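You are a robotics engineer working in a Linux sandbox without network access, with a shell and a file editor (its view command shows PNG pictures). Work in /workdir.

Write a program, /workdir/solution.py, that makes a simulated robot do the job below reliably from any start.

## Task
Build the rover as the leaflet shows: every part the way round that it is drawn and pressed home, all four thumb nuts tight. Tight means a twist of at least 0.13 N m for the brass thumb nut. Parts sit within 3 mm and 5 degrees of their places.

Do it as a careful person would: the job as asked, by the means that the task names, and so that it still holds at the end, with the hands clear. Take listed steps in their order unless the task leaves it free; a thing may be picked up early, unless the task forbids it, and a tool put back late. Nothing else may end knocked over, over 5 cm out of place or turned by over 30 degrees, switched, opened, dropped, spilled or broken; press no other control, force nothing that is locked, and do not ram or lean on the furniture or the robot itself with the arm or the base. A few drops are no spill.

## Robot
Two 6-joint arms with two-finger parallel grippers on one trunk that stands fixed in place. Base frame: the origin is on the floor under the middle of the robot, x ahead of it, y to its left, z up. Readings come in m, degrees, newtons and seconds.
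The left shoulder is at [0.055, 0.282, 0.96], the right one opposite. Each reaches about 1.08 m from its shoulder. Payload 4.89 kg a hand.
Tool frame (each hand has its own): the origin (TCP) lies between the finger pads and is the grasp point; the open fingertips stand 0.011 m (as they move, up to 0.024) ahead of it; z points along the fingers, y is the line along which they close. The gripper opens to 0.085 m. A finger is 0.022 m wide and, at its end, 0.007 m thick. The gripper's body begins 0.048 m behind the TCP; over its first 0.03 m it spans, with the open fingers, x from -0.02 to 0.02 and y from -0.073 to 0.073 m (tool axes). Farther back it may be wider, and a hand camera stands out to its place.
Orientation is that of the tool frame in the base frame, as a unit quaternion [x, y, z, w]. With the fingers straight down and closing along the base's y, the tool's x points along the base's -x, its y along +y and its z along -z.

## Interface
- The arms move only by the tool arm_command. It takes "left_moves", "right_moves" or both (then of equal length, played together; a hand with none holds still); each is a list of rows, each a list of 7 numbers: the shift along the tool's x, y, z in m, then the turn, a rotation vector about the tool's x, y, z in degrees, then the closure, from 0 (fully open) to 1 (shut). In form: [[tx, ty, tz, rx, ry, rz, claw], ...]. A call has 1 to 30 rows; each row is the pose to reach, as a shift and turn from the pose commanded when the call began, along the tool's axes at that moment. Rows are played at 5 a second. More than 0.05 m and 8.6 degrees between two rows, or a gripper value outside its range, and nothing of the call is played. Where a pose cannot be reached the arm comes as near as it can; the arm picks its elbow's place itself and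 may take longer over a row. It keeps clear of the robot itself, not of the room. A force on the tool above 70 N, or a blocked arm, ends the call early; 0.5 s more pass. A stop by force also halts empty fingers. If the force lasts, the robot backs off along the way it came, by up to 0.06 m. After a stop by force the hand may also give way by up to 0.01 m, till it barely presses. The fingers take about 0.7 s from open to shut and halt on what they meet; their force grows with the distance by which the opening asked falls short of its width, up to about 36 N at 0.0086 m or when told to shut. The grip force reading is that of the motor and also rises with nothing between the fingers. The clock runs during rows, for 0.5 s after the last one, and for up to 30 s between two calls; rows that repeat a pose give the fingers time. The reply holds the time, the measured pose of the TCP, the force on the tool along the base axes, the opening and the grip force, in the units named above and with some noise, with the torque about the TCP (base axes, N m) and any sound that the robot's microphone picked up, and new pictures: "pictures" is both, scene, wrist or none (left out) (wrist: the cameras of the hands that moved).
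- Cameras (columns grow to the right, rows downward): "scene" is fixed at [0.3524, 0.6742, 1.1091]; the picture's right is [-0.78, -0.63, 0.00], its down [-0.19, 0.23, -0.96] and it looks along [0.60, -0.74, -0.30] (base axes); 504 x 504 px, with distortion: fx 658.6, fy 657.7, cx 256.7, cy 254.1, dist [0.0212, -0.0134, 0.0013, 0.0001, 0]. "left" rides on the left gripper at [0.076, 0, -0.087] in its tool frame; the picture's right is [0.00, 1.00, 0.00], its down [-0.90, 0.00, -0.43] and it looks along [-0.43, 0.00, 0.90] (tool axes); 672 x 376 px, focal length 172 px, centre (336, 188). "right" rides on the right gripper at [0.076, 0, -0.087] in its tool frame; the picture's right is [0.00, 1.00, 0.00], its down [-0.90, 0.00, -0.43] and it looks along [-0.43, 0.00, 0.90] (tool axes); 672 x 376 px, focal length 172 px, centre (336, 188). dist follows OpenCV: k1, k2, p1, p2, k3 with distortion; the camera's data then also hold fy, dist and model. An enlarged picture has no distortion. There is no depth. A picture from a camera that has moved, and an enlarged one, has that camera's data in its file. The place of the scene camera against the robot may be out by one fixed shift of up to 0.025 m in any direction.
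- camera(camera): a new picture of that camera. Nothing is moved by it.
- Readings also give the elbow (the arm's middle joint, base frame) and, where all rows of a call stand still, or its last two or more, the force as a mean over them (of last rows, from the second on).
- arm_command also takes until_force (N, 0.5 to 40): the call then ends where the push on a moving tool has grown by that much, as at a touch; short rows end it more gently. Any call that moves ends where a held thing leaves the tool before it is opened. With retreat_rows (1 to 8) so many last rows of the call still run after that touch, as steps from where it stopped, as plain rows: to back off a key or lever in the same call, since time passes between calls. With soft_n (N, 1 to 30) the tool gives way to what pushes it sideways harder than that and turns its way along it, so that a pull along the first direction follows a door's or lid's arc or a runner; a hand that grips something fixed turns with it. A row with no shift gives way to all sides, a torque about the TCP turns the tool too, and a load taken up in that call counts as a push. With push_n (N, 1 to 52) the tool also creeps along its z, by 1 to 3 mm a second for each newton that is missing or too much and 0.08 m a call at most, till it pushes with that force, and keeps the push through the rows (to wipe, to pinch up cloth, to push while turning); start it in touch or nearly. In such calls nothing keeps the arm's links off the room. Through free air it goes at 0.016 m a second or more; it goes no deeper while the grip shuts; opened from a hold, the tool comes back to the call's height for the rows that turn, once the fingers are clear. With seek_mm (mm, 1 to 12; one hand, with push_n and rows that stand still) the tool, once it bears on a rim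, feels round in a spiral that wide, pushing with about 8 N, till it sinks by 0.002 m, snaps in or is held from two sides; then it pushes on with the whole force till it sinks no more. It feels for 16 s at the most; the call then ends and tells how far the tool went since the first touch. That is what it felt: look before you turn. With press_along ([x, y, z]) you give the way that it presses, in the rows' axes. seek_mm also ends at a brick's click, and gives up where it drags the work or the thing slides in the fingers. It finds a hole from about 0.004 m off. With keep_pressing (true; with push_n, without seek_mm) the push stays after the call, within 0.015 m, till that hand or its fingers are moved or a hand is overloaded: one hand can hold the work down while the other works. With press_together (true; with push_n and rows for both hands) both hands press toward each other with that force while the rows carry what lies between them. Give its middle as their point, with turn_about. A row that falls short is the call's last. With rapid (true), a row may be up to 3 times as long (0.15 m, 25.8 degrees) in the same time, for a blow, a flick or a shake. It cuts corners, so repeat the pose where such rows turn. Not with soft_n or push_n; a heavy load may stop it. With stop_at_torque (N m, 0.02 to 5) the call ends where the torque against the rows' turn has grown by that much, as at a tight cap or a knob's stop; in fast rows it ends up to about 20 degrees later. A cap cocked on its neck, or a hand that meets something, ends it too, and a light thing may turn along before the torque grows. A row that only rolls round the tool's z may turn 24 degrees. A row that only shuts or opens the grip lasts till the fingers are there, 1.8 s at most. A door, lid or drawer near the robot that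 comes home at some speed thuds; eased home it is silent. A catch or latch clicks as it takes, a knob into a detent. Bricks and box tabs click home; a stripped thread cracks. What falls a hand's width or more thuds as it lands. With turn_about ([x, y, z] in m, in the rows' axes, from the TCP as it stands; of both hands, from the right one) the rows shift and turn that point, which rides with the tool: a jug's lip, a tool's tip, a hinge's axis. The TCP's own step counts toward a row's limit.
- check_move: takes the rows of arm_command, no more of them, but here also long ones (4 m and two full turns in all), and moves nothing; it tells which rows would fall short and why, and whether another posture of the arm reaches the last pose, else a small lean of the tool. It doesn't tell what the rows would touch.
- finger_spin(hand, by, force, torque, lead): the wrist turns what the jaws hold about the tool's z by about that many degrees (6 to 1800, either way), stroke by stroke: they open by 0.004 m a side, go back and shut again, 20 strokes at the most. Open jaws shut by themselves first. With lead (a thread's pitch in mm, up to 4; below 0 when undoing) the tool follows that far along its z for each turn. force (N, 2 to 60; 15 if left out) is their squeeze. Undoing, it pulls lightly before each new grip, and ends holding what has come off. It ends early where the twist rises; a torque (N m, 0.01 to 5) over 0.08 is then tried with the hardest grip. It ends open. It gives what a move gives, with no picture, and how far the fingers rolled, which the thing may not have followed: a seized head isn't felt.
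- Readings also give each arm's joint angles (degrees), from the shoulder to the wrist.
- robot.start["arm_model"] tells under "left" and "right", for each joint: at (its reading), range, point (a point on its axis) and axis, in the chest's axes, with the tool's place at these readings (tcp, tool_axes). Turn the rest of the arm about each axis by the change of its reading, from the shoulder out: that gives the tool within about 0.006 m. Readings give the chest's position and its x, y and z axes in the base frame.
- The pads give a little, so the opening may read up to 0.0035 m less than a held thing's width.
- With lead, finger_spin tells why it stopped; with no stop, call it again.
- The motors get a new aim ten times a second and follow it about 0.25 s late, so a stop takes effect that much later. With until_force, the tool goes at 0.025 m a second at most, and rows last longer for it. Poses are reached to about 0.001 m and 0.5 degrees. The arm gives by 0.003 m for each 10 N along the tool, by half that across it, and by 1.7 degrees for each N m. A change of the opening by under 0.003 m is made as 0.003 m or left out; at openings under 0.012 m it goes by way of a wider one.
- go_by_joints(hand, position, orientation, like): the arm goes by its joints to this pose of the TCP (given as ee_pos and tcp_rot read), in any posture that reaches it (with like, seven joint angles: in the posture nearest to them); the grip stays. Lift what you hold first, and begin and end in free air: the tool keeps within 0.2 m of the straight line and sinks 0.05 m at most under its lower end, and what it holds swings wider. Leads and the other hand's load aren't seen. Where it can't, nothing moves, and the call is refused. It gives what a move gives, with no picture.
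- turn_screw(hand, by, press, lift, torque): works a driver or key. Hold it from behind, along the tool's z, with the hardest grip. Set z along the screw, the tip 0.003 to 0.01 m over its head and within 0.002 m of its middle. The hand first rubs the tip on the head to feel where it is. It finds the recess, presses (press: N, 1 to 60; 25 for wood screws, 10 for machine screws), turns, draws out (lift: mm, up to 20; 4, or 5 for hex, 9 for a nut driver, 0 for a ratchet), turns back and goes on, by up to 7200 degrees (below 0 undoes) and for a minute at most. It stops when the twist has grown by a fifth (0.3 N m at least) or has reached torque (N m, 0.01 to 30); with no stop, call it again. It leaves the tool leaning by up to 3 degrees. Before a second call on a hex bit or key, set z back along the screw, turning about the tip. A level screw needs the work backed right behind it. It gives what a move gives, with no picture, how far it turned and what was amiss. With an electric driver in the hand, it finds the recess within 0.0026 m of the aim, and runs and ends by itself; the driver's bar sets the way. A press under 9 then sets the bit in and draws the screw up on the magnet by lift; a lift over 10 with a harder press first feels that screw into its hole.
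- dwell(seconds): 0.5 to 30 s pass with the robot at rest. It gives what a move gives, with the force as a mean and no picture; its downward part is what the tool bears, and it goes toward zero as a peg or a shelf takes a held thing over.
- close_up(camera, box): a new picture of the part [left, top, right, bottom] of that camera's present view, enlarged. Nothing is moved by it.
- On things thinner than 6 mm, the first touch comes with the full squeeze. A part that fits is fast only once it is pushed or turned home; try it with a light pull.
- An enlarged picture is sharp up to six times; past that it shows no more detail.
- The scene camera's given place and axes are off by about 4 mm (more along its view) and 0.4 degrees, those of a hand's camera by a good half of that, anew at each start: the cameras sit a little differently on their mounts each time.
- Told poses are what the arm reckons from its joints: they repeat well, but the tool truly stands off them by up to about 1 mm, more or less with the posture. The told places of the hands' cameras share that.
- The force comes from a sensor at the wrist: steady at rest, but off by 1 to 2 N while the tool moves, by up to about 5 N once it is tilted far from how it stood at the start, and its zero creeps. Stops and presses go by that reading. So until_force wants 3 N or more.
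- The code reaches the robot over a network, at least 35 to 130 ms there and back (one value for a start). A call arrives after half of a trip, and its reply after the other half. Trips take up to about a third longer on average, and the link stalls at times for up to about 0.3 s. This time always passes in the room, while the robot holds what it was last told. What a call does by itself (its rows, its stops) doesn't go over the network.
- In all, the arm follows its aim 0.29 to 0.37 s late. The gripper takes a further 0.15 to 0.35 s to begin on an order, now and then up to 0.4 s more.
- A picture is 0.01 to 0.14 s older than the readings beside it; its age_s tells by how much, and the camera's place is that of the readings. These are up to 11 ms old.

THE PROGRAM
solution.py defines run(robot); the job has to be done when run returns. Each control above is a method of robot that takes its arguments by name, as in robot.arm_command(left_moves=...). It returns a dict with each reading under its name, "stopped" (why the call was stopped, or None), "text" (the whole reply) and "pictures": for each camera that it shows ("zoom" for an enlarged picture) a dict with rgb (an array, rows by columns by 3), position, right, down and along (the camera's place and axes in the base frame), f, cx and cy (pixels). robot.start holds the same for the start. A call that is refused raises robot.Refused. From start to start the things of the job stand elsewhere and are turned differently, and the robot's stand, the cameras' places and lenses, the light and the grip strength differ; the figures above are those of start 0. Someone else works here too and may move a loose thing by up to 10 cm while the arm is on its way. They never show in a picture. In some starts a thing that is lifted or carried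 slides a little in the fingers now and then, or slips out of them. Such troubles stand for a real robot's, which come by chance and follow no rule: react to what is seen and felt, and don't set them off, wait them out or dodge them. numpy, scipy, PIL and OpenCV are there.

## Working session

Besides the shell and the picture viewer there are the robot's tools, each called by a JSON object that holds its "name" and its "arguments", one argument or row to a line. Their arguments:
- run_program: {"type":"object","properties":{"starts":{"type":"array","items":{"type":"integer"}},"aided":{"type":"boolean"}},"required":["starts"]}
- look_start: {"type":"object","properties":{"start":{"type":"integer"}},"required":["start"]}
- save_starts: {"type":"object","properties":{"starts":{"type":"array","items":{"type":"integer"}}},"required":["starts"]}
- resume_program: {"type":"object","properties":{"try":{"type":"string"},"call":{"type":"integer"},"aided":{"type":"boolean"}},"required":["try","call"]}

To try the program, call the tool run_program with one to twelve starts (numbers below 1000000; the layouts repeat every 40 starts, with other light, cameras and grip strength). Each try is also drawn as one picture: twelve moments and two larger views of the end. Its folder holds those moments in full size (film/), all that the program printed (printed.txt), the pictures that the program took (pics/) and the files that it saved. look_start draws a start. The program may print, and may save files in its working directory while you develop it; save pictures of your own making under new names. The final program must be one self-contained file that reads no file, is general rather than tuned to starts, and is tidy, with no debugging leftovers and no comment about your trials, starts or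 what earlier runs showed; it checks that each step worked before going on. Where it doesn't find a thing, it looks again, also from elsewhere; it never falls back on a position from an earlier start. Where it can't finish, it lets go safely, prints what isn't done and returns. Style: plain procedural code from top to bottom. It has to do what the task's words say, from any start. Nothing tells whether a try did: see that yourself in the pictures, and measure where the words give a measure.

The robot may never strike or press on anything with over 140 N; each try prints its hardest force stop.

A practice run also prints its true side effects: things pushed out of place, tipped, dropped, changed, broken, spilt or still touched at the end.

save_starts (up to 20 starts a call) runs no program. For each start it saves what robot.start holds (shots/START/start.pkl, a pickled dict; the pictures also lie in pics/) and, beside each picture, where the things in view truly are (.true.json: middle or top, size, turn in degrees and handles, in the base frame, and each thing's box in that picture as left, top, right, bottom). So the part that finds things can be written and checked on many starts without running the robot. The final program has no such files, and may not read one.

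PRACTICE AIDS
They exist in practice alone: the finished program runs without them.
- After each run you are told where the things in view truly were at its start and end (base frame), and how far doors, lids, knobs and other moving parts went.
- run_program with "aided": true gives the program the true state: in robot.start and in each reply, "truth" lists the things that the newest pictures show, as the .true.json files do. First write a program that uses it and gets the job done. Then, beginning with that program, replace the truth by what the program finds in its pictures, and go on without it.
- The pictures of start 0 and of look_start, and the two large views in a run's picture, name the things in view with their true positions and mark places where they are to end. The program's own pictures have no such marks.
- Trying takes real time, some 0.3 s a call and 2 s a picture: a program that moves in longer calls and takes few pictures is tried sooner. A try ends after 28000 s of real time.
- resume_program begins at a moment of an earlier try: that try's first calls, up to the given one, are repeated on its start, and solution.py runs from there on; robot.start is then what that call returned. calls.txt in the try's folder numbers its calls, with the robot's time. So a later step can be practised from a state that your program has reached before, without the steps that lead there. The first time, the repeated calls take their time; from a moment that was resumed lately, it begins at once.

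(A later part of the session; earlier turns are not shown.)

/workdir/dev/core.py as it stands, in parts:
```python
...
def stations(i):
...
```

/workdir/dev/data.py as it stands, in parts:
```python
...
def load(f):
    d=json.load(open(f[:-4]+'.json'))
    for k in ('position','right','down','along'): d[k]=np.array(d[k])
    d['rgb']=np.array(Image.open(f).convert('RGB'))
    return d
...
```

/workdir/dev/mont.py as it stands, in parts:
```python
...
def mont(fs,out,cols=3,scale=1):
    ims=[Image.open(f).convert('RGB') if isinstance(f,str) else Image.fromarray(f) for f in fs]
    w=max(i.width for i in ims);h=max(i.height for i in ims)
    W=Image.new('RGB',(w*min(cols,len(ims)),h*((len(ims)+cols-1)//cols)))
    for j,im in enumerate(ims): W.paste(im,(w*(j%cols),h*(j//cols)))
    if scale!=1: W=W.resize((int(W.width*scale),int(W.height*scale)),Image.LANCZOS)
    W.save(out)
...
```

```bash
cd /workdir; cat src/f_planning.py; cat dev/core.py dev/p1.py dev/f1.py dev/mot1.py; ls tmp | head -100
```

```text
# ---------------------------------------------------------------- room to move

GROUND_CORNER, GROUND_CELLS = np.array([0.35, -0.65]), np.array([950, 1300])
MARGINS = np.array([0, 1.5, 3, 5, 8, 12], np.float32)


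def cells(points):
    index = np.clip(np.rint((points[..., :2] - GROUND_CORNER) / MM).astype(int), 0, GROUND_CELLS - 1)
    return index[..., 0], index[..., 1]


def ground_of(things):
    """Height maps of the table with these things on it, widened by each margin and by the size of the arm's joints."""
    heights = np.full(GROUND_CELLS, TABLE, np.float32)
    for thing in things:
        for solid in moved(SHAPES[thing["kind"]], thing["pose"]):
            (x0, x1), (y0, y1) = cells(np.array([solid["corners"].min(0), solid["corners"].max(0)]))
            spots = np.mgrid[x0 : x1 + 1, y0 : y1 + 1].transpose(1, 2, 0) * MM + GROUND_CORNER
            upward = solid["normals"][:, 2] + 1e-9
            levels = (solid["offsets"] - spots @ solid["normals"][:, :2].T) / upward
            top, bottom = levels[..., upward > 0].min(-1), levels[..., upward < 0].max(-1)
            window = heights[x0 : x1 + 1, y0 : y1 + 1]
            np.maximum(window, np.where(top >= bottom, top, 0), out=window)
    discs = [(np.hypot(*np.mgrid[-int(r) : int(r) + 1, -int(r) : int(r) + 1]) <= r).astype(np.uint8) for r in MARGINS]
    return np.stack([cv2.dilate(heights, disc) for disc in discs + [np.ones((101, 101), np.uint8)]], -1)


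def clearance(ground, poses, points, upward=1.0):
    """For each pose, the least room (mm, up to the last margin) round these points; room under them counts upward times."""
    rooms = np.full(len(poses), MARGINS[-1])
    for first in range(0, len(poses), 500):
        spots = apply(poses[first : first + 500], points)
        x, y = cells(spots)
        near = np.nonzero(spots[..., 2] - ground[x, y, -2] < MARGINS[-1] * MM)
        over = (spots[near][:, 2:] - ground[x[near], y[near], :-1]) / MM
        np.minimum.at(rooms, first + near[0], np.minimum(upward * over, MARGINS).max(1))
    return rooms


@functools.cache
def gripper_points(width, gap):
    """Points on the fingertips and on the rest of the gripper, opened by a gap on either side of a width (mm)."""
    opening = min(round(width + 2 * gap), 85)
    solids = moved(gripper_shape(opening), shift(0, 0, (fingertip(width) - fingertip(opening)) * MM))
    tips = skin(solids[:4], 3 * MM)
    rest = np.vstack([skin(solids[2:-5], 7 * MM), skin(solids[-5:], 12 * MM)])
    return tips[tips[:, 2] > (fingertip(width) - 24) * MM], rest[rest[:, 2] < (fingertip(width) - 24) * MM]


def crowding(ground, tools, width, gap=2.5):
    """How cramped the gripper is at each pose; infinite where it would touch something."""
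    tips, rest = gripper_points(width, gap)
    room = clearance(ground, tools, tips, 2.0)
    cost = np.where(room > 1.2, 3 / np.maximum(room, 1), np.inf)
    room = clearance(ground, tools[cost < np.inf], rest)
    cost[cost < np.inf] += np.where(room > 3.5, 8 / np.maximum(room, 1), np.inf)
    return cost


def strain(ground, hand, tools, limit=0.803):
    """How awkward each pose is for an arm; infinite where it is out of reach or the wrist would touch something."""
    arm = posture(hand, tools)
    joints = arm["joints"]
    free = (joints[..., 2] - ground[(*cells(joints), -1)] > 0.065).all(-1) & (SIDE[hand] * joints[..., 1].T > -0.3).all(0).T
    able = free & (arm["stretch"] < limit) & (arm["stretch"] > 0.25) & (abs(arm["yaw"]) < 62) & (abs(arm["roll"]) < 168)
    cost = (np.maximum(arm["stretch"] - 0.74, 0) / 0.06) ** 2 + 0.5 * (arm["roll"] / 160) ** 2
    return np.where(able, cost, np.inf)


# ---------------------------------------------------------------- choosing grasps

# Per kind: the axis that the fingers close along, the width there and the middle of the hold (mm).
GRIPS = {
    "chassis": [(X, 32, (0, -12, 20)), (Y, 54, (0, -26, 20))],
    "bumper": [(Y, 15, (0, 0, 6)), (Z, 18, (0, 0, 3)), (Z, 18, (14, 0, 3)), (Z, 18, (-14, 0, 3))],
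    "battery": [(X, 26, (0, 0, 8.5)), (Z, 17, (0, 0, 8.5)), (Y, 48, (0, 0, 8.5))],
    "red motor": [(X, 19, (0, 6, 11)), (X, 19, (0, 22, 11)), (Z, 22.5, (0, 8, 11)), (Y, 66, (0, 0, 11))],
    "wheel": [(X, 56, (0, 0, 0))],
    "spacer": [(X, 12.9, (0, 0, 0)), (X, 12.9, (0, 0, 8)), (X, 12.9, (0, 0, -8))],
    "deck": [(X, 17.4, (0, -2, 9)), (Y, 45.4, (0, -6, 9))],
    "nut": [(X, 19.8, (0, 0, 6.7))],
    "board": [(X, 42.2, (0, -2, 4)), (Y, 59, (0, -0.5, 2))],
    "lamp": [(X, 17.8, (0, 0, 6))],
    "sensor": [(X, 44.8, (0, -3, 14)), (Y, 13.5, (0, 1.5, 14))],
}
GRIPS["blue motor"] = GRIPS["red motor"]
# Per kind: the axes that may point up while it is put down to be taken anew.
RESTS = {"bumper": [Y, X, -X], "spacer": [Z, Y], "nut": [Z, Y], "lamp": [Y], "wheel": [Y, -Z], "sensor": [-Y, Y]}
RESTS.update({kind: [Z, X, -X] for kind in ("battery", "red motor", "blue motor")})
REGRASP = 6.0


def twins(kind, pose):
    """The poses at which a part looks and fits the same as at this one, beginning with its x axis level."""
    if kind not in ROUND:
        return [pose, pose @ turn(Z, 180)] if kind == "bumper" else [pose]
    pose = pose @ turn(Z, heading(pose[2, :2]) + 90) if abs(pose[2, 2]) < 0.999 else pose
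    ends = [pose, pose @ turn(X, 180)] if kind == "spacer" else [pose]
    return [end @ turn(Z, roll) for end in ends for roll in range(0, 360, 15)]


@functools.cache
def grasps_for(kind):
    """Ways to hold a part: tool poses in its frame, widths (mm) and how poor each hold is."""
    surface = skin(SHAPES[kind], 1.5 * MM)
    poses, widths, costs = [], [], []
    for axis, width, middle in GRIPS[kind]:
        tip, base = fingertip(width), shift(*np.array(middle) * MM) @ swing(Y, axis)
        points = apply(inv(base), surface) / MM
        points = points[norm(points) < 70]
        beyond = abs(points[:, 1]) - width / 2
        faces = [(abs(beyond) < 0.8) & (side * points[:, 1] > 0) & (norm(points[:, ::2]) < 11) for side in (-1, 1)]
        for tilt, aside, depth in itertools.product(range(0, 360, 15), (-6, 0, 6), (1.5, 3, 4.5, 7, 10)):
            local = turn(Y, tilt) @ shift(aside * MM, 0, (depth - tip) * MM)
            x, _, z = abs(apply(inv(local), points * MM).T[0]) / MM, *apply(inv(local), points * MM).T[1:] / MM
            fingers = (x < 12) & ((beyond < 11) & (z < tip + 1.2) | (beyond < 17) & (z < tip - 5))
            links = (x < 19) & (beyond < 37) & (z < tip - 37)
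            touched = (beyond > 0.8) & (fingers | links) | (x < 40) & (z < -44)
            cover = min(((x < 10.5) & (z < tip - 0.5))[face].mean() for face in faces)
            if cover > 0.35 and not touched.any():
                poses += [base @ local, base @ local @ turn(Z, 180)]
                widths += [width] * 2
                costs += [3 * (1 - cover) ** 2 + abs(aside) / 15 + norm(np.array(middle) - middle_of(kind) / MM) / 40] * 2
    return np.array(poses), np.array(widths), np.array(costs)


def hold_costs(kind, poses, ground, leaning):
    """The cost of each grasp with each hand for a part at each pose; leaning is the tool's tilt that costs one."""
    grasps, widths, _ = grasps_for(kind)
    tools = np.array(poses)[:, None] @ grasps
    tilt = angle(tools[..., :3, 2], -Z)
    costs = np.full((2, *tilt.shape), np.inf)
    fair = (tilt < 61) & (abs(tools[..., 2, 1]) < 0.6)
    for index, hand in enumerate(HANDS):
        raised = strain(ground, hand, shift(0, 0, 0.04) @ tools[fair], 0.812) < np.inf
        costs[index][fair] = np.where(raised, strain(ground, hand, tools[fair]), np.inf)
    for width in set(widths):
        these = (costs.min(0) < np.inf) & (widths == width)
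        costs[:, these] += crowding(ground, tools[these], width)
    return (costs + (tilt / leaning) ** 2 + 3 * abs(tools[..., 2, 1])).transpose(1, 0, 2)


def way_stations(kind, things, ground):
    """Poses at which a part can be put down on free and level places, to be taken anew."""
    trays = [thing["pose"][:3, 3] for thing in things if "tray" in thing["kind"]]
    grid = level_grid(np.mean(trays, 0), (0.13, 0.38), 0.01).reshape(-1, 3)
    bumpy = cv2.Laplacian(ground[..., 0], cv2.CV_32F) != 0
    low, tall = (cv2.distanceTransform(np.uint8(~taken), cv2.DIST_L2, 3)[cells(grid)] * MM for taken in (bumpy, ground[..., 0] > 0.765))
    room = np.minimum(low - size_of(kind), 0.025) + 0.3 * np.minimum(tall, 0.12) - 0.1 * np.maximum(grid[:, 0] - 0.7, 0)
    room[(low < size_of(kind) + 0.005) | (ground[(*cells(grid), 0)] > TABLE + 0.006)] = -np.inf
    poses = []
    for side in (-0.2, 0.2, 0, -0.1, 0.1):
        spot = grid[np.argmax(room - 0.25 * abs(grid[:, 1] - side))]
        if room.max() > -np.inf:
            for up, yaw in itertools.product(RESTS.get(kind, [Z]), range(0, 360, 30)):
                rest = turn(Z, yaw) @ swing(up, Z)
                middle = apply(rest, middle_of(kind))
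                poses.append(shift(*spot[:2] - middle[:2], floor_at(things, spot) - foot(kind, rest)) @ rest)
        room[norm(grid - spot) < 0.08] = -np.inf
    return poses


def next_move(thing, goals, things, dearness=0.0):
    """The first pick and place on the easiest way to take a thing to one of the goals, or None."""
    kind = thing["kind"]
    others = [other for other in things if other is not thing]
    ground = ground_of(others)
    grasps, widths, poor = grasps_for(kind)
    starts = twins(kind, thing["pose"])
    taking = hold_costs(kind, starts, ground, 45) + poor
    leaving = hold_costs(kind, goals, ground, 30) + np.reshape(dearness, (-1, 1, 1))
    if kind == "nut":
        leaving[:, :, (norm(grasps[:, :2, 3]) > 0.1 * MM) | (grasps[:, 2, 2] > 0)] = np.inf
    targets = list(goals)
    if (taking.min(0) + leaving.min(0)).min() > 2 * REGRASP and kind != "chassis":
        stations = way_stations(kind, others, ground)
        holding = hold_costs(kind, stations, ground, 45) if stations else leaving[:0]
        direct = leaving
        for _ in range(3):
            onward = (holding + poor + leaving.min(0)).min((1, 2))
            leaving = np.vstack([direct, holding + onward[:, None, None] + REGRASP])
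        targets += stations
    total = taking.min(0) + leaving.min(0)
    hand, grasp = np.unravel_index(total.argmin(), total.shape)
    if total[hand, grasp] == np.inf:
        return None
    target = leaving[:, hand, grasp].argmin()
    return {
        "hand": HANDS[hand],
        "from": starts[taking[:, hand, grasp].argmin()],
        "to": targets[target],
        "goal": target if target < len(goals) else None,
        "grasp": grasps[grasp],
        "width": widths[grasp],
        "cost": total[hand, grasp],
    }


# ---------------------------------------------------------------- the rover, as the leaflet has it


def seat(x, y, z, spin=np.eye(4)):
    return shift(x * MM, y * MM, z * MM) @ spin


# Per step: the kind of part, its seats in the chassis' frame, and how deep (mm) it goes into them.
STEPS = [
    ("bumper", [seat(0, 76, 24)], 6),
    ("battery", [seat(0, -26, 17)], 6),
    ("red motor", [seat(41, -26, 17)], 6),
    ("blue motor", [seat(-41, -26, 17)], 6),
    ("wheel", [seat(side * 66, -6, 28, turn(Y, side * 90)) for side in (-1, 1)], 11),
    ("spacer", [seat(x, y, 31) for x, y in POSTS], 36),
    ("deck", [seat(0, -8, 45)], 8),
    ("nut", [seat(x, y, 48) for x, y in POSTS], 5),
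    ("board", [seat(0, -14, 59)], 10),
    ("sensor", [seat(0, 62, 56)], 7),
    ("lamp", [seat(0, -72, 55)], 6),
]


def building_sites(chassis, things):
    """Poses for the chassis that leave room for the wheels and put it in easy reach, with their costs."""
    ground = ground_of([thing for thing in things if thing is not chassis])
    middle = np.mean([thing["pose"][:3, 3] for thing in things if "tray" in thing["kind"]], 0)
    poses = [shift(*spot) @ turn(Z, yaw) for spot in level_grid(middle, (0.12, 0.08), 0.01).reshape(-1, 3) for yaw in range(-180, 1, 15)]
    poses = np.array([chassis["pose"]] + poses)
    footprint = np.vstack([level_grid([0, 0, 0.008], (0.054, 0.088), 0.006), ]).reshape(-1, 3)
    footprint = np.vstack([footprint, level_grid([0, -0.006, 0.004], (0.096, 0.03), 0.006).reshape(-1, 3)])
    room = clearance(ground, poses, footprint, 20.0)
    costs = np.where(room > 1, 12 / np.maximum(room, 1), np.inf)
    costs += np.maximum(middle[0] - 0.15 - apply(poses, footprint)[..., 0].min(1), 0) / 0.01
    costs += np.maximum(poses[:, 0, 3] - middle[0] + 0.02, 0) / 0.05
    for x, y in POSTS:
        tools = tool_down(0) + np.zeros((len(poses), 1, 1))
        tools[:, :3, 3] = apply(poses, np.array([x, y, 100]) * MM)
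        left, right = (np.minimum(strain(ground, hand, tools), 3) for hand in HANDS)
        costs += 0.15 * left + 0.35 * right + 2 * (np.minimum(left, right) > 1)
    costs += np.maximum(-poses[:, 0, 1], 0) * 10
    costs[1:] += 1
    best = np.argsort(costs)[:60]
    return list(poses[best]), costs[best]
import sys,glob,pickle,time,json,os
os.environ.setdefault('OMP_NUM_THREADS','1');os.environ.setdefault('OPENBLAS_NUM_THREADS','1')
sys.path.insert(0,'/workdir'); sys.path.insert(0,'/workdir/dev')
for _f in sorted(glob.glob('/workdir/src/*.py')): exec(compile(open(_f).read(),_f,'exec'))
cv2.setNumThreads(1)
from mont import mont
from data import load
from tools_truth import truth
np.set_printoptions(suppress=True,precision=2,linewidth=160)
def at(x,y,z,yaw=0,rx=0,ry=0): return shift(x,y,z)@turn(Z,yaw)@turn(X,rx)@turn(Y,ry)
def conv(p,hand=None,opening=85):
    T=np.eye(4); T[:3,0]=p['right'];T[:3,1]=p['down'];T[:3,2]=p['along'];T[:3,3]=p['position']
    u,s,vt=np.linalg.svd(T[:3,:3]); T[:3,:3]=u@vt
    op=int(round(p['opening']*1e3)) if 'opening' in p else opening
    return dict(camera=T,hand=hand or p['hand'],f=p['f'],centre=np.array([p['cx'],p['cy']]),rgb=cv2.GaussianBlur(p['rgb'].astype(np.float32),(0,0),0.7),blockers=[(gripper_shape(op),T@inv(MOUNT))])
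def draw(p,items,k=1.0,crop=None,gain=1.0):
    sp=[edges_in(p,s,T,3/k)['spots'] for s,T in items]; im=np.clip(p['rgb']*gain,0,255).astype(np.uint8); lo=np.zeros(2)
    if crop is not None and len(sp[0]):
        lo=np.maximum(sp[0].min(0)-crop,0).astype(int); hi=(sp[0].max(0)+crop).astype(int); im=im[lo[1]:hi[1],lo[0]:hi[0]]
    im=cv2.resize(im,None,fx=k,fy=k,interpolation=cv2.INTER_CUBIC)
    for uv in sp:
      for u,v in ((uv-lo)*k).astype(int):
        if 0<=v<im.shape[0] and 0<=u<im.shape[1]: im[v,u]=(0,255,0)
    return im
def ps(T): return '%s %s'%(np.round(T[:3,3]*1e3,1),np.round(Rotation.from_matrix(T[:3,:3]).as_euler('ZXY',degrees=True),2))
import warnings; warnings.filterwarnings('ignore',message='Gimbal')
def tiles(i):
    run=[r for r in sorted(glob.glob(f'/workdir/runs/*_start{i}')) if 6<=int(r.split('/')[-1][:3])<=9][0]
    ps=[load(f) for f in sorted(glob.glob(run+'/pics/*zoom.png'))]
    hands=['right','left']+[('right','left')[(k//4)%2] for k in range(24)]
    return [conv(p,h) for p,h in zip(ps,hands)]
def tposes(i):
    out=[]
    for t in truth(i):
        n=t['name']; c=np.array(t['centre']); y=t['yaw']
        for key,kind,dz in (('chassis','chassis',26.5),('battery','battery',8.5),('deck','deck',7),('red-ended','red motor',11),('blue-ended','blue motor',11),('spacer','spacer',0),('nut','nut',5.5),('bumper','bumper',3),('wheel','wheel',0)):
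            if key in n: out.append((kind,at(*c,y+180)@shift(0,0,-dz*MM),t['tilt']))
    return out
def stations(i):
    f=f'/workdir/tmp/st{i}.pkl'
    run=[r for r in sorted(glob.glob(f'/workdir/runs/*_start{i}')) if 6<=int(r.split('/')[-1][:3])<=9][0]
    ps=[load(f) for f in sorted(glob.glob(run+'/pics/*zoom.png'))]
    out=[conv(ps[0],'right'),conv(ps[1],'left')]
    for k in range(6):
        ts=sorted(ps[2+4*k:6+4*k],key=lambda t:(-round(t['cy']),-round(t['cx'])))
        a,b,c,d=[t['rgb'].astype(np.float32) for t in ts]
        def join(a,b,ax):
            g=np.sqrt(np.median((a.take(-1,ax)+1)/(b.take(0,ax)+1))); return np.concatenate([a/g,b*g],ax)
        out.append(conv({**ts[0],'rgb':join(join(a,b,1),join(c,d,1),0)},('right','left')[k%2]))
    for p in out[:2]:
        g=balance(p)
        for q in out:
            if q['hand']==p['hand']: q['rgb']=balanced(q['rgb'],g)
    return out
from core import *
import core
BASE=list(SHAPES['chassis'])
def sim(i,say=True):
    SHAPES['chassis']=list(BASE); corners_of.cache_clear()
    W=pickle.load(open(f'../tmp/w{i}.pkl','rb'))['things']; ch=[t for t in W if t['kind']=='chassis'][0]; t0=time.time()
    for t in W:
        if t['kind'] not in LEVEL and t['kind']!='deck':
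            f=floor_at(W,t['pose'][:3,3]); d=f-foot(t['kind'],t['pose'])
            if abs(d)<.004 or d>0: t['pose']=shift(0,0,d)@t['pose']
    G,c=building_sites(ch,W); m=next_move(ch,G,W,c); s='%d: site %.1f '%(i,c[0])
    if m is None: s+='CHASSIS STUCK'
    else:
        s+='%s%.1f %s y%.0f'%(m['hand'][0],m['cost'],np.round(m['to'][:2,3]*1e3),heading(m['to'][:,1])); ch['pose']=m['to']
    for kind,seats,_ in STEPS:
        seats=list(seats); s+=' |'+kind[:3]
        for t in [t for t in W if t['kind']==kind]:
            for k in range(5):
                goals=[(j,p) for j,st in enumerate(seats) for p in twins(kind,ch['pose']@st)]
                m=next_move(t,[p for j,p in goals],W)
                if m is None: s+=' NONE'; j=0; break
                tl=lambda P:angle((P@m['grasp'])[:3,2],-Z)
                s+=' %s%.0f'%(m['hand'][0].upper(),m['cost'])+('(%.0f/%.0f)'%(tl(m['from']),tl(m['to'])) if max(tl(m['from']),tl(m['to']))>12 else '')+('' if m['goal'] is not None else '>')
                t['pose']=m['to']
                if m['goal'] is not None: j=goals[m['goal']][0]; break
            else: s+=' LOOP'; j=0
            W[:]=[x for x in W if x is not t]; SHAPES['chassis']+=moved(SHAPES[kind],seats.pop(j)); corners_of.cache_clear()
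    print(s,'%.0fs'%(time.time()-t0),flush=True)
if __name__=='__main__':
    t0=time.time(); print({k:len(grasps_for(k)[0]) for k in GRIPS},time.time()-t0,[len(p) for p in gripper_points(20,2.5)])
    for i in sys.argv[1:]: sim(int(i))
from core import *
import core
def process(i):
    for h in HANDS: CORRECTION[h]=np.eye(4)
    P=stations(i); tp=tposes(i); t0=time.time()
    area=(np.array([.78,0,.75]),np.array([.3,.5])); W=[]
    W+=discover('tan tray',P[:2],area,W,1); lf=find_leaflet(W[0]['pose'],P[:2])
    for kind in LEVEL[1:3]: W+=discover(kind,P[:2],area,W+[lf],1)
    s='%d: '%i+' '.join('%.2f'%t['score'] for t in W)
    if len(W)<3: print(s,'FAILED'); return
    mid=(W[0]['pose']+W[1]['pose'])[:3,3]/2
    calibrate(W,P[2:],(8,6,4,4,3,2,1.5,1)); W.append(lf)
    s+=' leaf %.2f %s %.0f'%(lf['score'],np.round((lf['pose'][:2,3]-mid[:2])*1e3),heading(lf['pose'][:,0]))
    area=(mid+[0,0,.015],np.array([.22,.48]))
    for kind in list(LOOKS)[3:]:
        c=discover(kind,P[2:],area,W,COUNT[kind]+1); W+=c[:COUNT[kind]]
        s+=' |'+kind[:3]+' '+' '.join('%.0f'%(100*t['score']) for t in c[:COUNT[kind]])+(' (%.0f)'%(100*c[-1]['score']) if len(c)>COUNT[kind] else '')
    for k,T,tilt in tp:
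        c=[t for t in W if t['kind']==k]; d=[norm(apply(t['pose'],middle_of(k))[:2]-T[:2,3]) for t in c]
        if not c or min(d)>.005: s+='\n    MISS %s %s %s'%(k,np.round(T[:2,3]*1e3),np.round(min(d)*1e3) if c else ''); continue
        t=c[int(np.argmin(d))]; tl=angle(t['pose'][:3,2],Z)
        if k=='spacer': tl=min(tl,180-tl)
        if abs(tl-tilt)>9 or (k not in ROUND and tilt<20 and angle(t['pose'][:3,1],T[:3,1])>12): s+='\n    TILT %s %.0f true %.0f %s'%(k,tl,tilt,ps(t['pose']))
    print(s,'%.0fs'%(time.time()-t0),flush=True)
    pickle.dump(dict(things=W,corr=dict(CORRECTION)),open(f'/workdir/tmp/w{i}.pkl','wb'))
if __name__=='__main__':
    for i in sys.argv[1:]: process(int(i))
import time,pickle
S={}
ARM={h:{} for h in HANDS}
def measured(hand,o=None):
    o=o or S['o']; T=np.eye(4); T[:3,:3]=Rotation.from_quat(o[hand+'_tcp_rot']).as_matrix(); T[:3,3]=o[hand+'_ee_pos']; return T
def init(robot):
    S['robot']=robot;S['o']=robot.start
    for h in HANDS:
        ARM[h].update(pose=measured(h),claw=float(np.clip(1-robot.start[h+'_opening']/0.0853,0,1)))
def between(hand,a,b,step,degrees):
    rel=inv(a)@b
    tip=swing(Z,rel[:3,2]); tv=rotvec(tip)
    twist=heading((inv(tip)@rel)[:3,0])
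    want=posture(hand,b)['roll']-posture(hand,a)['roll']
    twist+=360*round((want-twist)/360)
    n=int(max(1,np.ceil(norm(rel[:3,3])/step),np.ceil(np.hypot(norm(tv),twist)*1.03/degrees)))
    return [placed(a@turn(unit(tv),norm(tv)*s)@turn(Z,twist*s),a[:3,3]+s*(b[:3,3]-a[:3,3])) for s in np.arange(1,n+1)/n]
def go(hand,targets,claw=None,step=0.048,rapid=False,hold=0,say=False,**kw):
    arm=ARM[hand]
    if isinstance(targets,np.ndarray): targets=[targets]
    claw=arm['claw'] if claw is None else claw
    k=2.9 if rapid else 1
    poses=[];a=arm['pose']
    for b in targets:
        poses+=between(hand,a,b,step*k,8.4*k); a=b
    poses+=[a]*hold
    if rapid: kw['rapid']=True
    while poses:
        part,poses=poses[:30],poses[30:]
        rows=[]
        for p in part:
            rel=inv(arm['pose'])@p; rows.append([float(v) for v in (*rel[:3,3],*rotvec(rel),claw)])
        t0=S['o']['t']
        o=S['o']=S['robot'].arm_command(**{hand+'_moves':rows},pictures='none',**kw)
        arm['pose']=part[-1]; arm['claw']=claw
        e=inv(arm['pose'])@measured(hand)
        if say: print(hand,len(rows),'rows dt %.1f'%(o['t']-t0),'err',np.round((measured(hand)-arm['pose'])[:3,3]*1e3,1),np.round(rotvec(e),1),'F',o[hand+'_wrist_force'],'T',o[hand+'_torque'],'open',o[hand+'_opening'],o[hand+'_gripper_force'],o['stopped'] or '',{k:v for k,v in o.items() if 'sound' in k or 'hear' in k} or '')
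        if o['stopped']:
            arm['pose']=measured(hand); break
    return o
MOUNT=np.array([[0,-0.9024,-0.4308,0.076],[1,0,0,0],[0,-0.4308,0.9024,-0.087],[0,0,0,1.]])
def zoom(h,P,k):
    c=apply(inv(measured(h)@MOUNT),P); u,v=336+171.6*c[0]/c[2],188+171.6*c[1]/c[2]; w,hh=336/k,188/k
    u=np.clip(u,w,672-w); v=np.clip(v,hh,376-hh)
    o=S['robot'].close_up(camera=h,box=[float(u-w),float(v-hh),float(u+w),float(v+hh)])
    pic=o['pictures']['zoom']; pic.update(hand=h,tcp=measured(h),opening=S['o'][h+'_opening'])
    return pic
a.png
b.png
fit1.pkl
fit2.pkl
m0.png
m12.png
m24.png
m36.png
o0.txt
o1.txt
w0.pkl
w1.pkl
w10.pkl
w11.pkl
w12.pkl
w13.pkl
w14.pkl
w15.pkl
w16.pkl
w17.pkl
w18.pkl
w19.pkl
w2.pkl
w20.pkl
w21.pkl
w22.pkl
w23.pkl
w24.pkl
w25.pkl
w26.pkl
w27.pkl
w28.pkl
w29.pkl
w3.pkl
w30.pkl
w31.pkl
w32.pkl
w33.pkl
w34.pkl
w35.pkl
w36.pkl
w37.pkl
w38.pkl
w39.pkl
w4.pkl
w5.pkl
w6.pkl
w7.pkl
w8.pkl
w9.pkl
```

View /workdir/start0/pics/000_scene.png

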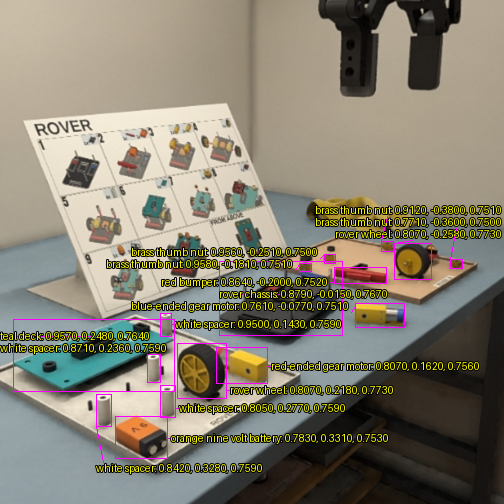

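```bash
cd /workdir; cat solution.py | tail -60; ls runs; ls runs/013_start34; cat runs/013_start34/printed.txt | head -60; cat dev/mont.py; cat tools_truth.py; ls pics
```

```text
    u=np.clip(u,w,672-w); v=np.clip(v,hh,376-hh)
    o=S['robot'].close_up(camera=h,box=[float(u-w),float(v-hh),float(u+w),float(v+hh)])
    pic=o['pictures']['zoom']; pic.update(hand=h,tcp=measured(h),opening=S['o'][h+'_opening'])
    return pic

def at(x,y,z,yaw=0,rx=0,ry=0): return shift(x,y,z)@turn(Z,yaw)@turn(X,rx)@turn(Y,ry)
def tipz(w): return (-33+np.sqrt(57.5**2-(w/2-5.7)**2)-0.6)*MM
def claw_for(w): return float(np.interp(w,[0,13.2,25.2,43.2,60,85.2],[1,.85,.7,.5,.3,0]))
def grasp(tip,closing,approach,w):
    T=np.eye(4); z=unit(approach); y=unit(closing); T[:3,:3]=np.stack([np.cross(y,z),y,z],1); T[:3,3]=np.array(tip)*MM-tipz(w)*z; return T
def up(T,h): return shift(0,0,h)@T
LOG=[]
def keep(name,pic): pic['name']=name; LOG.append(pic); pickle.dump(LOG,open('log.pkl','wb'))
def tell(tag,h,o,ref=None):
    m=measured(h,o); s=''
    if ref is not None: s='rel %s %s'%(np.round((m-ref)[:3,3]*1e3,1),np.round(rotvec(m@inv(ref)),1))
    extra=[l for l in o['text'].split('\n') if not l.startswith(('t:','left_','right_','chest'))]
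    print('%s t=%.1f'%(tag,o['t']),s,'F',o[h+'_wrist_force'],'T',o[h+'_torque'],'o',o[h+'_opening'],o[h+'_gripper_force'],o['stopped'] or '',' | '.join(extra))
def raw(h,rows,tag='',ref=None,**kw):
    rows=[[float(v) for v in r]+([ARM[h]['claw']] if len(r)==6 else []) for r in rows]
    o=S['o']=S['robot'].arm_command(**{h+'_moves':rows},pictures='none',**kw); ARM[h]['claw']=rows[-1][6]
    ARM[h]['pose']=measured(h); tell(tag,h,o,ref); return o
def settle(h,T,n=2):
    go(h,T,step=0.02)
    for _ in range(n):
        m=measured(h)
        if norm((m-T)[:3,3])<0.00015 and norm(rotvec(inv(m)@T))<0.15: break
        go(h,ARM[h]['pose']@inv(m)@T)
def grip(h,claw): return go(h,ARM[h]['pose'],claw=claw)
def travel(h,T,z=0.92,claw=None):
    a=ARM[h]['pose']; go(h,[placed(a,[*a[:2,3],max(z,a[2,3])]),placed(T,[*T[:2,3],max(z,T[2,3])]),T],claw=claw,step=0.03)
def view(h,P,az,el,dist):
    d=-np.array([np.cos(np.radians(el))*np.cos(np.radians(az)),np.cos(np.radians(el))*np.sin(np.radians(az)),np.sin(np.radians(el))])
    a=np.array([np.cos(np.radians(az)),np.sin(np.radians(az)),0]); r=np.cross(Z,a)*-1
    C=np.eye(4); C[:3,:3]=np.stack([r,np.cross(d,r),d],1); C[:3,3]=P-d*dist
    return C@turn(X,-14)@inv(MOUNT)
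CH=at(.6505,.0402,.74,85.44)
def run(robot):
    init(robot); h='left'
    for name,pt,yaws in (('rear',(0,-26,20),(0,90)),('front',(0,70,20),(0,90))):
      for yaw in yaws:
        P=apply(CH,np.array(pt)*MM); T=tool_down(-yaw,0); T=placed(T,P+[0,0,.075]-T[:3,0]*.05); travel(h,T,.84)
        for q in ([(x,y,20) for x in(-42,0,42) for y in(-55,0)] if name=='rear' else [(-15,77,20),(15,77,20),(37,42,50),(-37,42,50)]):
            keep('ch',zoom(h,apply(CH,np.array(q)*MM),4))
    for name,pose,goal,g,w in (('battery',at(.5422,.3599,.745,90.64),CH@shift(0,-.027,.017),grasp((0,0,7),X,-Z,26),26),('motor',at(.5284,.2419,.745,90.74),CH@shift(.042,-.026,.017),grasp((0,8,7),X,-Z,19),19)):
        if (pose@g)[0,0]>0: g=g@turn(Z,180)
        travel(h,up(pose@g,.05),claw=claw_for(w+10)); settle(h,pose@g); tell('at',h,S['o'],pose@g)
        tell('shut',h,grip(h,1.0),pose@g)
        travel(h,up(goal@g,.012)); settle(h,up(goal@g,.008)); tell('hover',h,S['o'],goal@g)
        keep(name+'hover',zoom(h,apply(goal,[0,0,.008]),2.5))
        for k in range(10):
            o=go(h,up(ARM[h]['pose'],-.0012),hold=2); tell('down%d'%k,h,o,goal@g)
            if o[h+'_wrist_force'][2]>25: break
        raw(h,[[0]*6]*8,'push',goal@g,push_n=30)
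        raw(h,[[0]*6]*3,'still',goal@g)
        keep(name+'in',zoom(h,apply(goal,[0,0,.008]),2.5))
        for k in range(4): raw(h,[[0,0,-.001,0,0,0]]*3,'pull',goal@g)
        raw(h,[[0]*6]*8,'push',goal@g,push_n=30)
        raw(h,[[0]*6+[claw_for(w+6)]],'open',goal@g)
        go(h,up(ARM[h]['pose'],.04)); keep(name+'out',zoom(h,apply(goal,[0,0,.008]),2.5))
003_start3
004_start3
005_start0
005_start1
006_start0
006_start1
006_start2
006_start3
007_start10
007_start11
007_start12
007_start13
007_start14
007_start15
007_start4
007_start5
007_start6
007_start7
007_start8
007_start9
008_start16
008_start17
008_start18
008_start19
008_start20
008_start21
008_start22
008_start23
008_start24
008_start25
008_start26
008_start27
009_start28
009_start29
009_start30
009_start31
009_start32
009_start33
009_start34
009_start35
009_start36
009_start37
009_start38
009_start39
010_start34
011_start34
012_start34
013_start34
calls.txt
film
film.png
log.pkl
pics
printed.txt
solution.py
at t=25.0 rel [-0.4  0.1 -0.6] [ 0.1  0.  -0.1] F [0.4, -0.8, 0.0] T [0.11, 0.05, -0.01] o 0.036 0.2  left joints allow a turn about the tool's z of: [160.0, -180.0]
shut t=26.6 rel [-0.3  0.1 -0.5] [0.1 0.  0.4] F [0.5, -0.8, 0.4] T [0.14, 0.04, -0.01] o 0.0264 33.6  left joints allow a turn about the tool's z of: [160.0, -180.0]
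hover t=34.6 rel [1.  0.5 7.5] [-0.2  0.2  0.3] F [0.6, -0.6, -0.5] T [0.1, 0.07, -0.01] o 0.0264 33.4  left joints allow a turn about the tool's z of: [190.0, -150.0]
down0 t=36.1 rel [0.9 0.3 6.5] [-0.2  0.2  0.3] F [0.1, -0.4, -1.0] T [0.07, 0.0, -0.02] o 0.0264 33.8  left joints allow a turn about the tool's z of: [190.0, -150.0]
down1 t=37.4 rel [0.8 0.4 5.1] [-0.2  0.2  0.3] F [0.9, -0.7, -0.3] T [0.13, 0.11, -0.02] o 0.0264 34.2  left joints allow a turn about the tool's z of: [190.0, -150.0]
down2 t=38.8 rel [0.9 0.4 4.1] [-0.2  0.2  0.3] F [1.1, -0.6, -0.1] T [0.1, 0.13, -0.02] o 0.0264 33.8  left joints allow a turn about the tool's z of: [190.0, -150.0]
down3 t=40.2 rel [0.8 0.4 3.1] [-0.2  0.2  0.3] F [1.7, -0.9, -0.3] T [0.13, 0.23, -0.02] o 0.0264 34.0  left joints allow a turn about the tool's z of: [190.0, -150.0]
down4 t=41.5 rel [0.7 0.4 1.9] [-0.2  0.2  0.3] F [0.6, -1.0, 0.1] T [0.13, 0.08, -0.01] o 0.0264 33.9  left joints allow a turn about the tool's z of: [190.0, -150.0]
down5 t=42.9 rel [1.  0.6 1.3] [-0.3  0.1  0.3] F [0.9, -1.0, 2.0] T [0.13, 0.08, 0.0] o 0.0264 33.8  left joints allow a turn about the tool's z of: [190.0, -150.0]
down6 t=44.2 rel [1.  0.6 1.3] [-0.3  0.   0.3] F [0.7, -0.6, 3.5] T [0.09, 0.07, 0.01] o 0.0264 33.4  left joints allow a turn about the tool's z of: [190.0, -150.0]
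down7 t=45.6 rel [1.1 0.5 1.2] [-0.3 -0.1  0.3] F [-0.3, -0.4, 5.5] T [0.08, -0.01, 0.0] o 0.0264 34.0  left joints allow a turn about the tool's z of: [190.0, -150.0]
down8 t=46.9 rel [1.1 0.4 1.1] [-0.1 -0.2  0.4] F [-1.8, 0.3, 9.5] T [0.05, -0.01, -0.01] o 0.0264 33.7  left joints allow a turn about the tool's z of: [190.0, -150.0]
down9 t=48.3 rel [1.2 0.2 1.1] [-0.1 -0.3  0.4] F [-2.6, 0.4, 12.0] T [0.11, -0.06, 0.0] o 0.0264 34.1  left joints allow a turn about the tool's z of: [190.0, -150.0]
push t=50.7 rel [ 1.5 -0.3 -0.7] [-0.1 -0.2  0.4] F [-5.0, 1.7, 29.7] T [0.09, 0.25, -0.03] o 0.026 33.9  left joints allow a turn about the tool's z of: [190.0, -150.0]
still t=52.0 rel [ 1.5 -0.4 -0.8] [-0.1 -0.2  0.4] F [-5.4, 1.3, 29.7] T [0.11, 0.18, -0.02] o 0.026 33.2  left joints allow a turn about the tool's z of: [190.0, -150.0]
pull t=53.5 rel [ 1.6 -0.5 -0.7] [-0.1 -0.2  0.4] F [-4.8, 1.6, 27.8] T [0.08, 0.19, -0.04] o 0.026 34.2  left joints allow a turn about the tool's z of: [190.0, -150.0]
pull t=54.9 rel [ 1.6 -0.5 -0.7] [-0.1 -0.2  0.3] F [-4.0, 1.3, 25.7] T [0.08, 0.22, -0.05] o 0.026 34.0  left joints allow a turn about the tool's z of: [190.0, -150.0]
pull t=56.2 rel [ 1.6 -0.5 -0.7] [-0.1 -0.2  0.3] F [-3.4, 0.6, 23.7] T [0.13, 0.2, -0.05] o 0.026 33.6  left joints allow a turn about the tool's z of: [190.0, -150.0]
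pull t=57.6 rel [ 1.6 -0.5 -0.7] [-0.1 -0.2  0.3] F [-2.7, 0.7, 21.6] T [0.08, 0.2, -0.04] o 0.026 33.1  left joints allow a turn about the tool's z of: [190.0, -150.0]
push t=59.9 rel [ 1.7 -0.6 -0.8] [-0.1 -0.2  0.3] F [-5.5, 1.8, 30.1] T [0.1, 0.21, -0.06] o 0.026 33.7  left joints allow a turn about the tool's z of: [190.0, -150.0]
open t=62.6 rel [ 1.6 -0.5 -0.5] [-0.1 -0.1  0.3] F [0.6, -0.2, 0.3] T [0.04, 0.08, 0.0] o 0.032 0.1  left joints allow a turn about the tool's z of: [190.0, -150.0]
at t=71.2 rel [-0.6  0.   0. ] [ 0.1  0.  -0.2] F [-9.4, -4.0, 30.4] T [1.56, -0.44, 0.39] o 0.0296 1.9  left joints allow a turn about the tool's z of: [180.0, -170.0]
shut t=72.8 rel [-0.5  0.   0.4] [ 0.  -0.1 -0.1] F [-10.1, -4.0, 30.5] T [1.46, -0.5, 0.32] o 0.0188 34.0  left joints allow a turn about the tool's z of: [180.0, -170.0]
hover t=80.9 rel [-0.3 -0.1  8.5] [-0.4 -0.2 -0. ] F [-0.3, -0.7, -2.7] T [0.18, -0.06, -0.03] o 0.0188 33.8  left joints allow a turn about the tool's z of: [180.0, -160.0]
down0 t=82.4 rel [-0.2 -0.   7. ] [-0.4 -0.2 -0. ] F [0.0, -1.3, -2.1] T [0.26, -0.01, -0.03] o 0.0188 34.1  left joints allow a turn about the tool's z of: [180.0, -160.0]
down1 t=83.8 rel [-0.5 -0.   5.4] [-0.4 -0.2 -0. ] F [0.6, -1.0, -2.4] T [0.23, 0.05, -0.02] o 0.0188 33.5  left joints allow a turn about the tool's z of: [180.0, -160.0]
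down2 t=85.1 rel [-0.4 -0.   4.4] [-0.4 -0.2 -0. ] F [0.1, -1.0, -2.9] T [0.22, -0.02, 0.0] o 0.0188 33.6  left joints allow a turn about the tool's z of: [180.0, -160.0]
down3 t=86.5 rel [-0.3  0.2  3.1] [-0.4 -0.2 -0. ] F [0.6, -0.9, -2.3] T [0.2, 0.04, -0.02] o 0.0188 34.4  left joints allow a turn about the tool's z of: [180.0, -160.0]
down4 t=87.8 rel [-0.3  0.1  2.3] [-0.4 -0.2 -0. ] F [0.8, -1.2, -2.3] T [0.26, 0.08, -0.01] o 0.0188 33.6  left joints allow a turn about the tool's z of: [180.0, -160.0]
down5 t=89.2 rel [-0.2  0.4  0.7] [-0.5 -0.2 -0. ] F [1.2, -1.0, -1.8] T [0.2, 0.19, -0.01] o 0.0188 34.1  left joints allow a turn about the tool's z of: [180.0, -160.0]
down6 t=90.6 rel [-0.7 -0.1  0.5] [-0.5 -0.1 -0. ] F [1.1, -1.8, -0.2] T [0.25, 0.32, 0.02] o 0.0188 33.9  left joints allow a turn about the tool's z of: [180.0, -160.0]
down7 t=91.9 rel [-0.5 -0.1  0.2] [-0.3  0.1 -0. ] F [2.0, -2.0, 2.6] T [0.3, 0.46, 0.01] o 0.0188 33.8  left joints allow a turn about the tool's z of: [180.0, -160.0]
down8 t=93.3 rel [-0.6 -0.   0.3] [-0.3  0.1 -0. ] F [1.1, -1.2, 5.5] T [0.26, 0.48, 0.01] o 0.0188 33.4  left joints allow a turn about the tool's z of: [180.0, -160.0]
down9 t=94.6 rel [-0.6 -0.   0.3] [-0.3  0.1 -0. ] F [1.3, -1.4, 7.1] T [0.28, 0.51, 0.0] o 0.0188 34.2  left joints allow a turn about the tool's z of: [180.0, -160.0]
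push t=97.0 rel [-0.5 -0.   0.3] [-0.5 -0.1 -0. ] F [-5.5, 1.6, 30.7] T [0.34, 0.61, -0.01] o 0.0188 33.5  left joints allow a turn about the tool's z of: [180.0, -160.0]
still t=98.3 rel [-0.4 -0.   0.3] [-0.5 -0.1 -0. ] F [-5.3, 1.9, 30.6] T [0.27, 0.59, -0.01] o 0.0188 33.3  left joints allow a turn about the tool's z of: [180.0, -160.0]
pull t=99.8 rel [-0.3 -0.   0.2] [-0.5 -0.1 -0. ] F [-5.7, 2.2, 29.6] T [0.26, 0.61, -0.02] o 0.0188 33.6  left joints allow a turn about the tool's z of: [180.0, -160.0]
pull t=101.2 rel [-0.3 -0.1  0.2] [-0.5 -0.1 -0. ] F [-6.2, 1.7, 28.1] T [0.3, 0.42, 0.0] o 0.0188 33.4  left joints allow a turn about the tool's z of: [180.0, -160.0]
pull t=102.5 rel [-0.2 -0.1  0.2] [-0.5 -0.2 -0. ] F [-5.6, 1.1, 26.0] T [0.36, 0.4, -0.01] o 0.0188 34.1  left joints allow a turn about the tool's z of: [180.0, -160.0]
pull t=103.9 rel [-0.1 -0.1  0.2] [-0.5 -0.2 -0. ] F [-2.0, 0.4, 21.7] T [0.29, 0.59, -0.05] o 0.0188 33.8  left joints allow a turn about the tool's z of: [180.0, -160.0]
push t=106.2 rel [ 0.2 -0.6 -0.2] [-0.5 -0.2 -0. ] F [-5.0, 1.6, 29.7] T [0.29, 0.58, -0.05] o 0.0188 33.4  left joints allow a turn about the tool's z of: [180.0, -160.0]
open t=108.2 rel [ 0.2 -0.5 -0.2] [-0.4 -0.2 -0. ] F [1.2, -1.3, 0.1] T [0.19, 0.18, -0.02] o 0.0252 0.2  left joints allow a turn about the tool's z of: [180.0, -160.0]
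import sys,glob
from PIL import Image
def mont(fs,out,cols=3,scale=1):
    ims=[Image.open(f).convert('RGB') if isinstance(f,str) else Image.fromarray(f) for f in fs]
    w=max(i.width for i in ims);h=max(i.height for i in ims)
    W=Image.new('RGB',(w*min(cols,len(ims)),h*((len(ims)+cols-1)//cols)))
    for j,im in enumerate(ims): W.paste(im,(w*(j%cols),h*(j//cols)))
    if scale!=1: W=W.resize((int(W.width*scale),int(W.height*scale)),Image.LANCZOS)
    W.save(out)
if __name__=='__main__':
    mont(sys.argv[3:],'/workdir/tmp/a.png',int(sys.argv[1]),float(sys.argv[2]))
import json,glob,collections
def truth(i):
    out={}
    for c in ('scene','left','right'):
        for t in json.load(open(f'/workdir/shots/{i}/pics/000_{c}.true.json'))['things']:
            out[(t['name'],tuple(t['centre']))]=t
    return list(out.values())
if __name__=='__main__':
    by=collections.defaultdict(list)
    for i in range(40):
        for t in truth(i): by[t['name']].append((i,t))
    for n,l in by.items():
        print('==',n,len(l),set(tuple(t['size']) for i,t in l), set(k for i,t in l for k in t))
        if 'spacer' in n or 'nut' in n:
            print([ (i,t['centre'],t['tilt']) for i,t in l if t['tilt']>2])
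            import numpy as np
            c=np.array([t['centre'] for i,t in l]);print(c.min(0),c.max(0))
            continue
        print('; '.join(f"{i}: {t['centre'][0]:.3f} {t['centre'][1]:.3f} {t['centre'][2]:.3f} y{t['yaw']:.0f} t{t['tilt']}" for i,t in l))
```

```bash
cd /workdir; ls runs/003_start3/pics runs/004_start3/pics runs/005_start0/pics | head -80; cat shots/34/pics/000_left.true.json | head -c 1500; python -c "
import pickle
s=pickle.load(open('shots/34/start.pkl','rb'))
print(s.keys()); print(s['text'][:1500])"
```

```text
runs/003_start3/pics:
000_left.json
000_left.png
000_right.json
000_right.png
000_scene.json
000_scene.png
001_zoom.json
001_zoom.png
002_zoom.json
002_zoom.png
003_zoom.json
003_zoom.png
004_zoom.json
004_zoom.png
005_zoom.json
005_zoom.png
006_zoom.json
006_zoom.png
007_zoom.json
007_zoom.png
008_zoom.json
008_zoom.png
009_zoom.json
009_zoom.png
010_zoom.json
010_zoom.png

runs/004_start3/pics:
000_left.json
000_left.png
000_right.json
000_right.png
000_scene.json
000_scene.png
002_right.json
002_right.png
003_zoom.json
003_zoom.png
004_zoom.json
004_zoom.png
005_zoom.json
005_zoom.png
006_zoom.json
006_zoom.png
008_zoom.json
008_zoom.png
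011_zoom.json
011_zoom.png
015_zoom.json
015_zoom.png
016_zoom.json
016_zoom.png
018_zoom.json
018_zoom.png

runs/005_start0/pics:
000_left.json
000_left.png
000_right.json
000_right.png
000_scene.json
000_scene.png
002_right.json
002_right.png
003_zoom.json
003_zoom.png
004_zoom.json
004_zoom.png
005_zoom.json
005_zoom.png
006_zoom.json
006_zoom.png
007_left.json
007_left.png
008_zoom.json
008_zoom.png
009_zoom.json
009_zoom.png
010_zoom.json
{"time_s": 0.0, "things": [{"name": "rover chassis", "centre": [0.649, 0.04, 0.767], "size": [0.108, 0.176, 0.053], "yaw": -95.0, "tilt": 0, "foot_top_z": [0.74, 0.793], "box": [77, 71, 185, 180]}, {"name": "orange nine volt battery", "centre": [0.543, 0.36, 0.753], "size": [0.026, 0.048, 0.017], "yaw": -89.0, "tilt": 0, "foot_top_z": [0.745, 0.762], "box": [303, 39, 322, 78]}, {"name": "white spacer", "centre": [0.758, 0.173, 0.754], "size": [0.012, 0.012, 0.028], "yaw": -2.0, "tilt": 0, "foot_top_z": [0.74, 0.768], "box": [222, 180, 236, 191]}, {"name": "white spacer", "centre": [0.541, 0.401, 0.759], "size": [0.012, 0.012, 0.028], "yaw": 148.0, "tilt": 0, "foot_top_z": [0.745, 0.773], "box": [335, 50, 344, 65]}, {"name": "white spacer", "centre": [0.604, 0.367, 0.759], "size": [0.012, 0.012, 0.028], "yaw": -52.0, "tilt": 0, "foot_top_z": [0.745, 0.773], "box": [314, 99, 324, 108]}, {"name": "white spacer", "centre": [0.49, 0.372, 0.759], "size": [0.012, 0.012, 0.028], "yaw": 84.0, "tilt": 0, "foot_top_z": [0.745, 0.773], "box": [314, 2, 325, 24]}, {"name": "teal deck", "centre": [0.712, 0.314, 0.764], "size": [0.096, 0.16, 0.014], "yaw": 12.0, "tilt": 0, "foot_top_z": [0.757, 0.771], "box": [246, 131, 339, 194]}, {"name": "red-ended gear motor", "centre": [0.529, 0.242, 0.756], "size": [0.019, 0.066, 0.022], "yaw": -89.0, "tilt":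 0, "foot_top_z": [0.745, 0.768], "box": [217, 16, 249, 75]}, {"name": "rover wheel", "centre": [0.543, 0.283, 0.773], "size": [0.056, 0.056, 0.03dict_keys(['stopped', 'text', 't', 'left_ee_pos', 'left_tcp_rot', 'left_wrist_force', 'left_torque', 'left_opening', 'left_gripper_force', 'left_joint angles', 'left_elbow', 'right_ee_pos', 'right_tcp_rot', 'right_wrist_force', 'right_torque', 'right_opening', 'right_gripper_force', 'right_joint angles', 'right_elbow', 'chest position', 'chest axes', 'pictures', 'arm_model'])
t: 0.0
left_ee_pos: [0.6843, 0.3974, 0.9983]
left_tcp_rot: [0.0, 1.0, 0.0, 0.0]
left_wrist_force: [0.0, 0.0, 0.0]
left_torque: [0.0, 0.0, 0.0]
left_opening: 0.0852
left_gripper_force: 0.0
left_joint angles: [-10.3, 18.9, 0.0, 89.2, 108.1, 90.0, -10.3]
left_elbow: [0.1969, 0.438, 1.3621]
right_ee_pos: [0.5762, -0.2249, 1.0931]
right_tcp_rot: [0.0, 1.0, 0.0, 0.0]
right_wrist_force: [0.0, 0.0, 0.0]
right_torque: [0.0, 0.0, 0.0]
right_opening: 0.0852
right_gripper_force: 0.1
right_joint angles: [6.7, 6.2, 0.0, 90.7, 97.0, 90.0, 6.7]
right_elbow: [0.1049, -0.408, 1.382]
chest position: [-0.0, -0.0, 0.9601]
chest axes: [[1.0, 0.0, 0.0], [0.0, 1.0, 0.0], [0.0, 0.0, 1.0]]
```

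```bash
cd /workdir/dev; python - <<'E'
from core import *
P=stations(34)
ims=[np.clip(p['rgb'],0,255).astype(np.uint8) for p in P[:2]]
mont(ims,'../tmp/a.png',2,1)
print([p['rgb'].shape for p in P],[p['f'] for p in P])
E
cat ../runs/009_start34/solution.py | tail -45
```

```text
[(376, 672, 3), (376, 672, 3), (752, 1344, 3), (752, 1344, 3), (752, 1344, 3), (752, 1344, 3), (752, 1344, 3), (752, 1344, 3)] [257.1, 257.1, 600.7, 600.7, 600.7, 600.7, 600.7, 600.7]
    z=R[:,2]
    w=np.asarray(p)-0.242*z-base
    r=np.hypot(w[0],w[1])
    az=np.arctan2(w[1],w[0])+s*np.arcsin(min(1,0.134/r))
    f=np.array([np.cos(az),np.sin(az),0]); n=np.array([-f[1],f[0],0])
    u=np.cross(z,n); su=np.linalg.norm(u); u=u/su
    a=w-0.1*u
    hx,hz=a@f,a[2]
    d=np.hypot(hx,hz)
    c=(d*d-0.4254**2-0.392**2)/(2*0.4254*0.392)
    if c>1: return None,d
    el=np.arccos(c)
    sh=np.pi/2-np.arctan2(hz,hx)-np.arctan2(0.392*np.sin(el),0.4254+0.392*np.cos(el))
    w1=np.arctan2(u[2],u@f)+sh+el
    w2=np.arccos(s*(z@n))
    y0=np.cross(z,-u)
    w3=s*np.arctan2(np.cross(y0,R[:,1])@(-z),y0@R[:,1])
    return np.degrees([-s*az,sh,el,w1,w2,w3]),d
def station(h,c,yaw):
    s=1 if h=='left' else -1
    for k in range(30):
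        cc=np.array(c)-[0.005*k,0,0]
        R=down(yaw,min(12,1.2*k),0)
        p=cc-R@[0.076,0,-0.087]
        q,d=ik(h,p,R)
        if d<0.80: return p,R
def run(robot):
    init(robot)
    t0=time.time()
    T=robot.start['truth']
    w=sorted([t['centre'] for t in T if t['name']=='rover wheel'],key=lambda c:c[1])
    x=w[0][0]; yc=w[0][1]+0.238
    out=[]
    move2({'right':([0.70,-0.2,1.12],down(0,15)),'left':([0.70,0.2,1.12],down(0,15))})
    for h in ('right','left'):
        robot.close_up(camera=h,box=[112,0,560,251])
    for a,b in ((-0.40,0.10),(-0.25,0.25),(-0.10,0.40)):
        o=move2({'right':station('right',[x+0.09,yc+a,1.07],90),'left':station('left',[x+0.09,yc+b,1.07],-90)})
        for h in ('right','left'):
            out.append((h,o[h+'_joint angles'],o[h+'_ee_pos'],o[h+'_tcp_rot']))
            for u in (144,336):
                for v in (0,107):
                    robot.close_up(camera=h,box=[u,v,u+192,v+107])
    out.append(time.time()-t0)
    pickle.dump(out,open('log.pkl','wb'))
```

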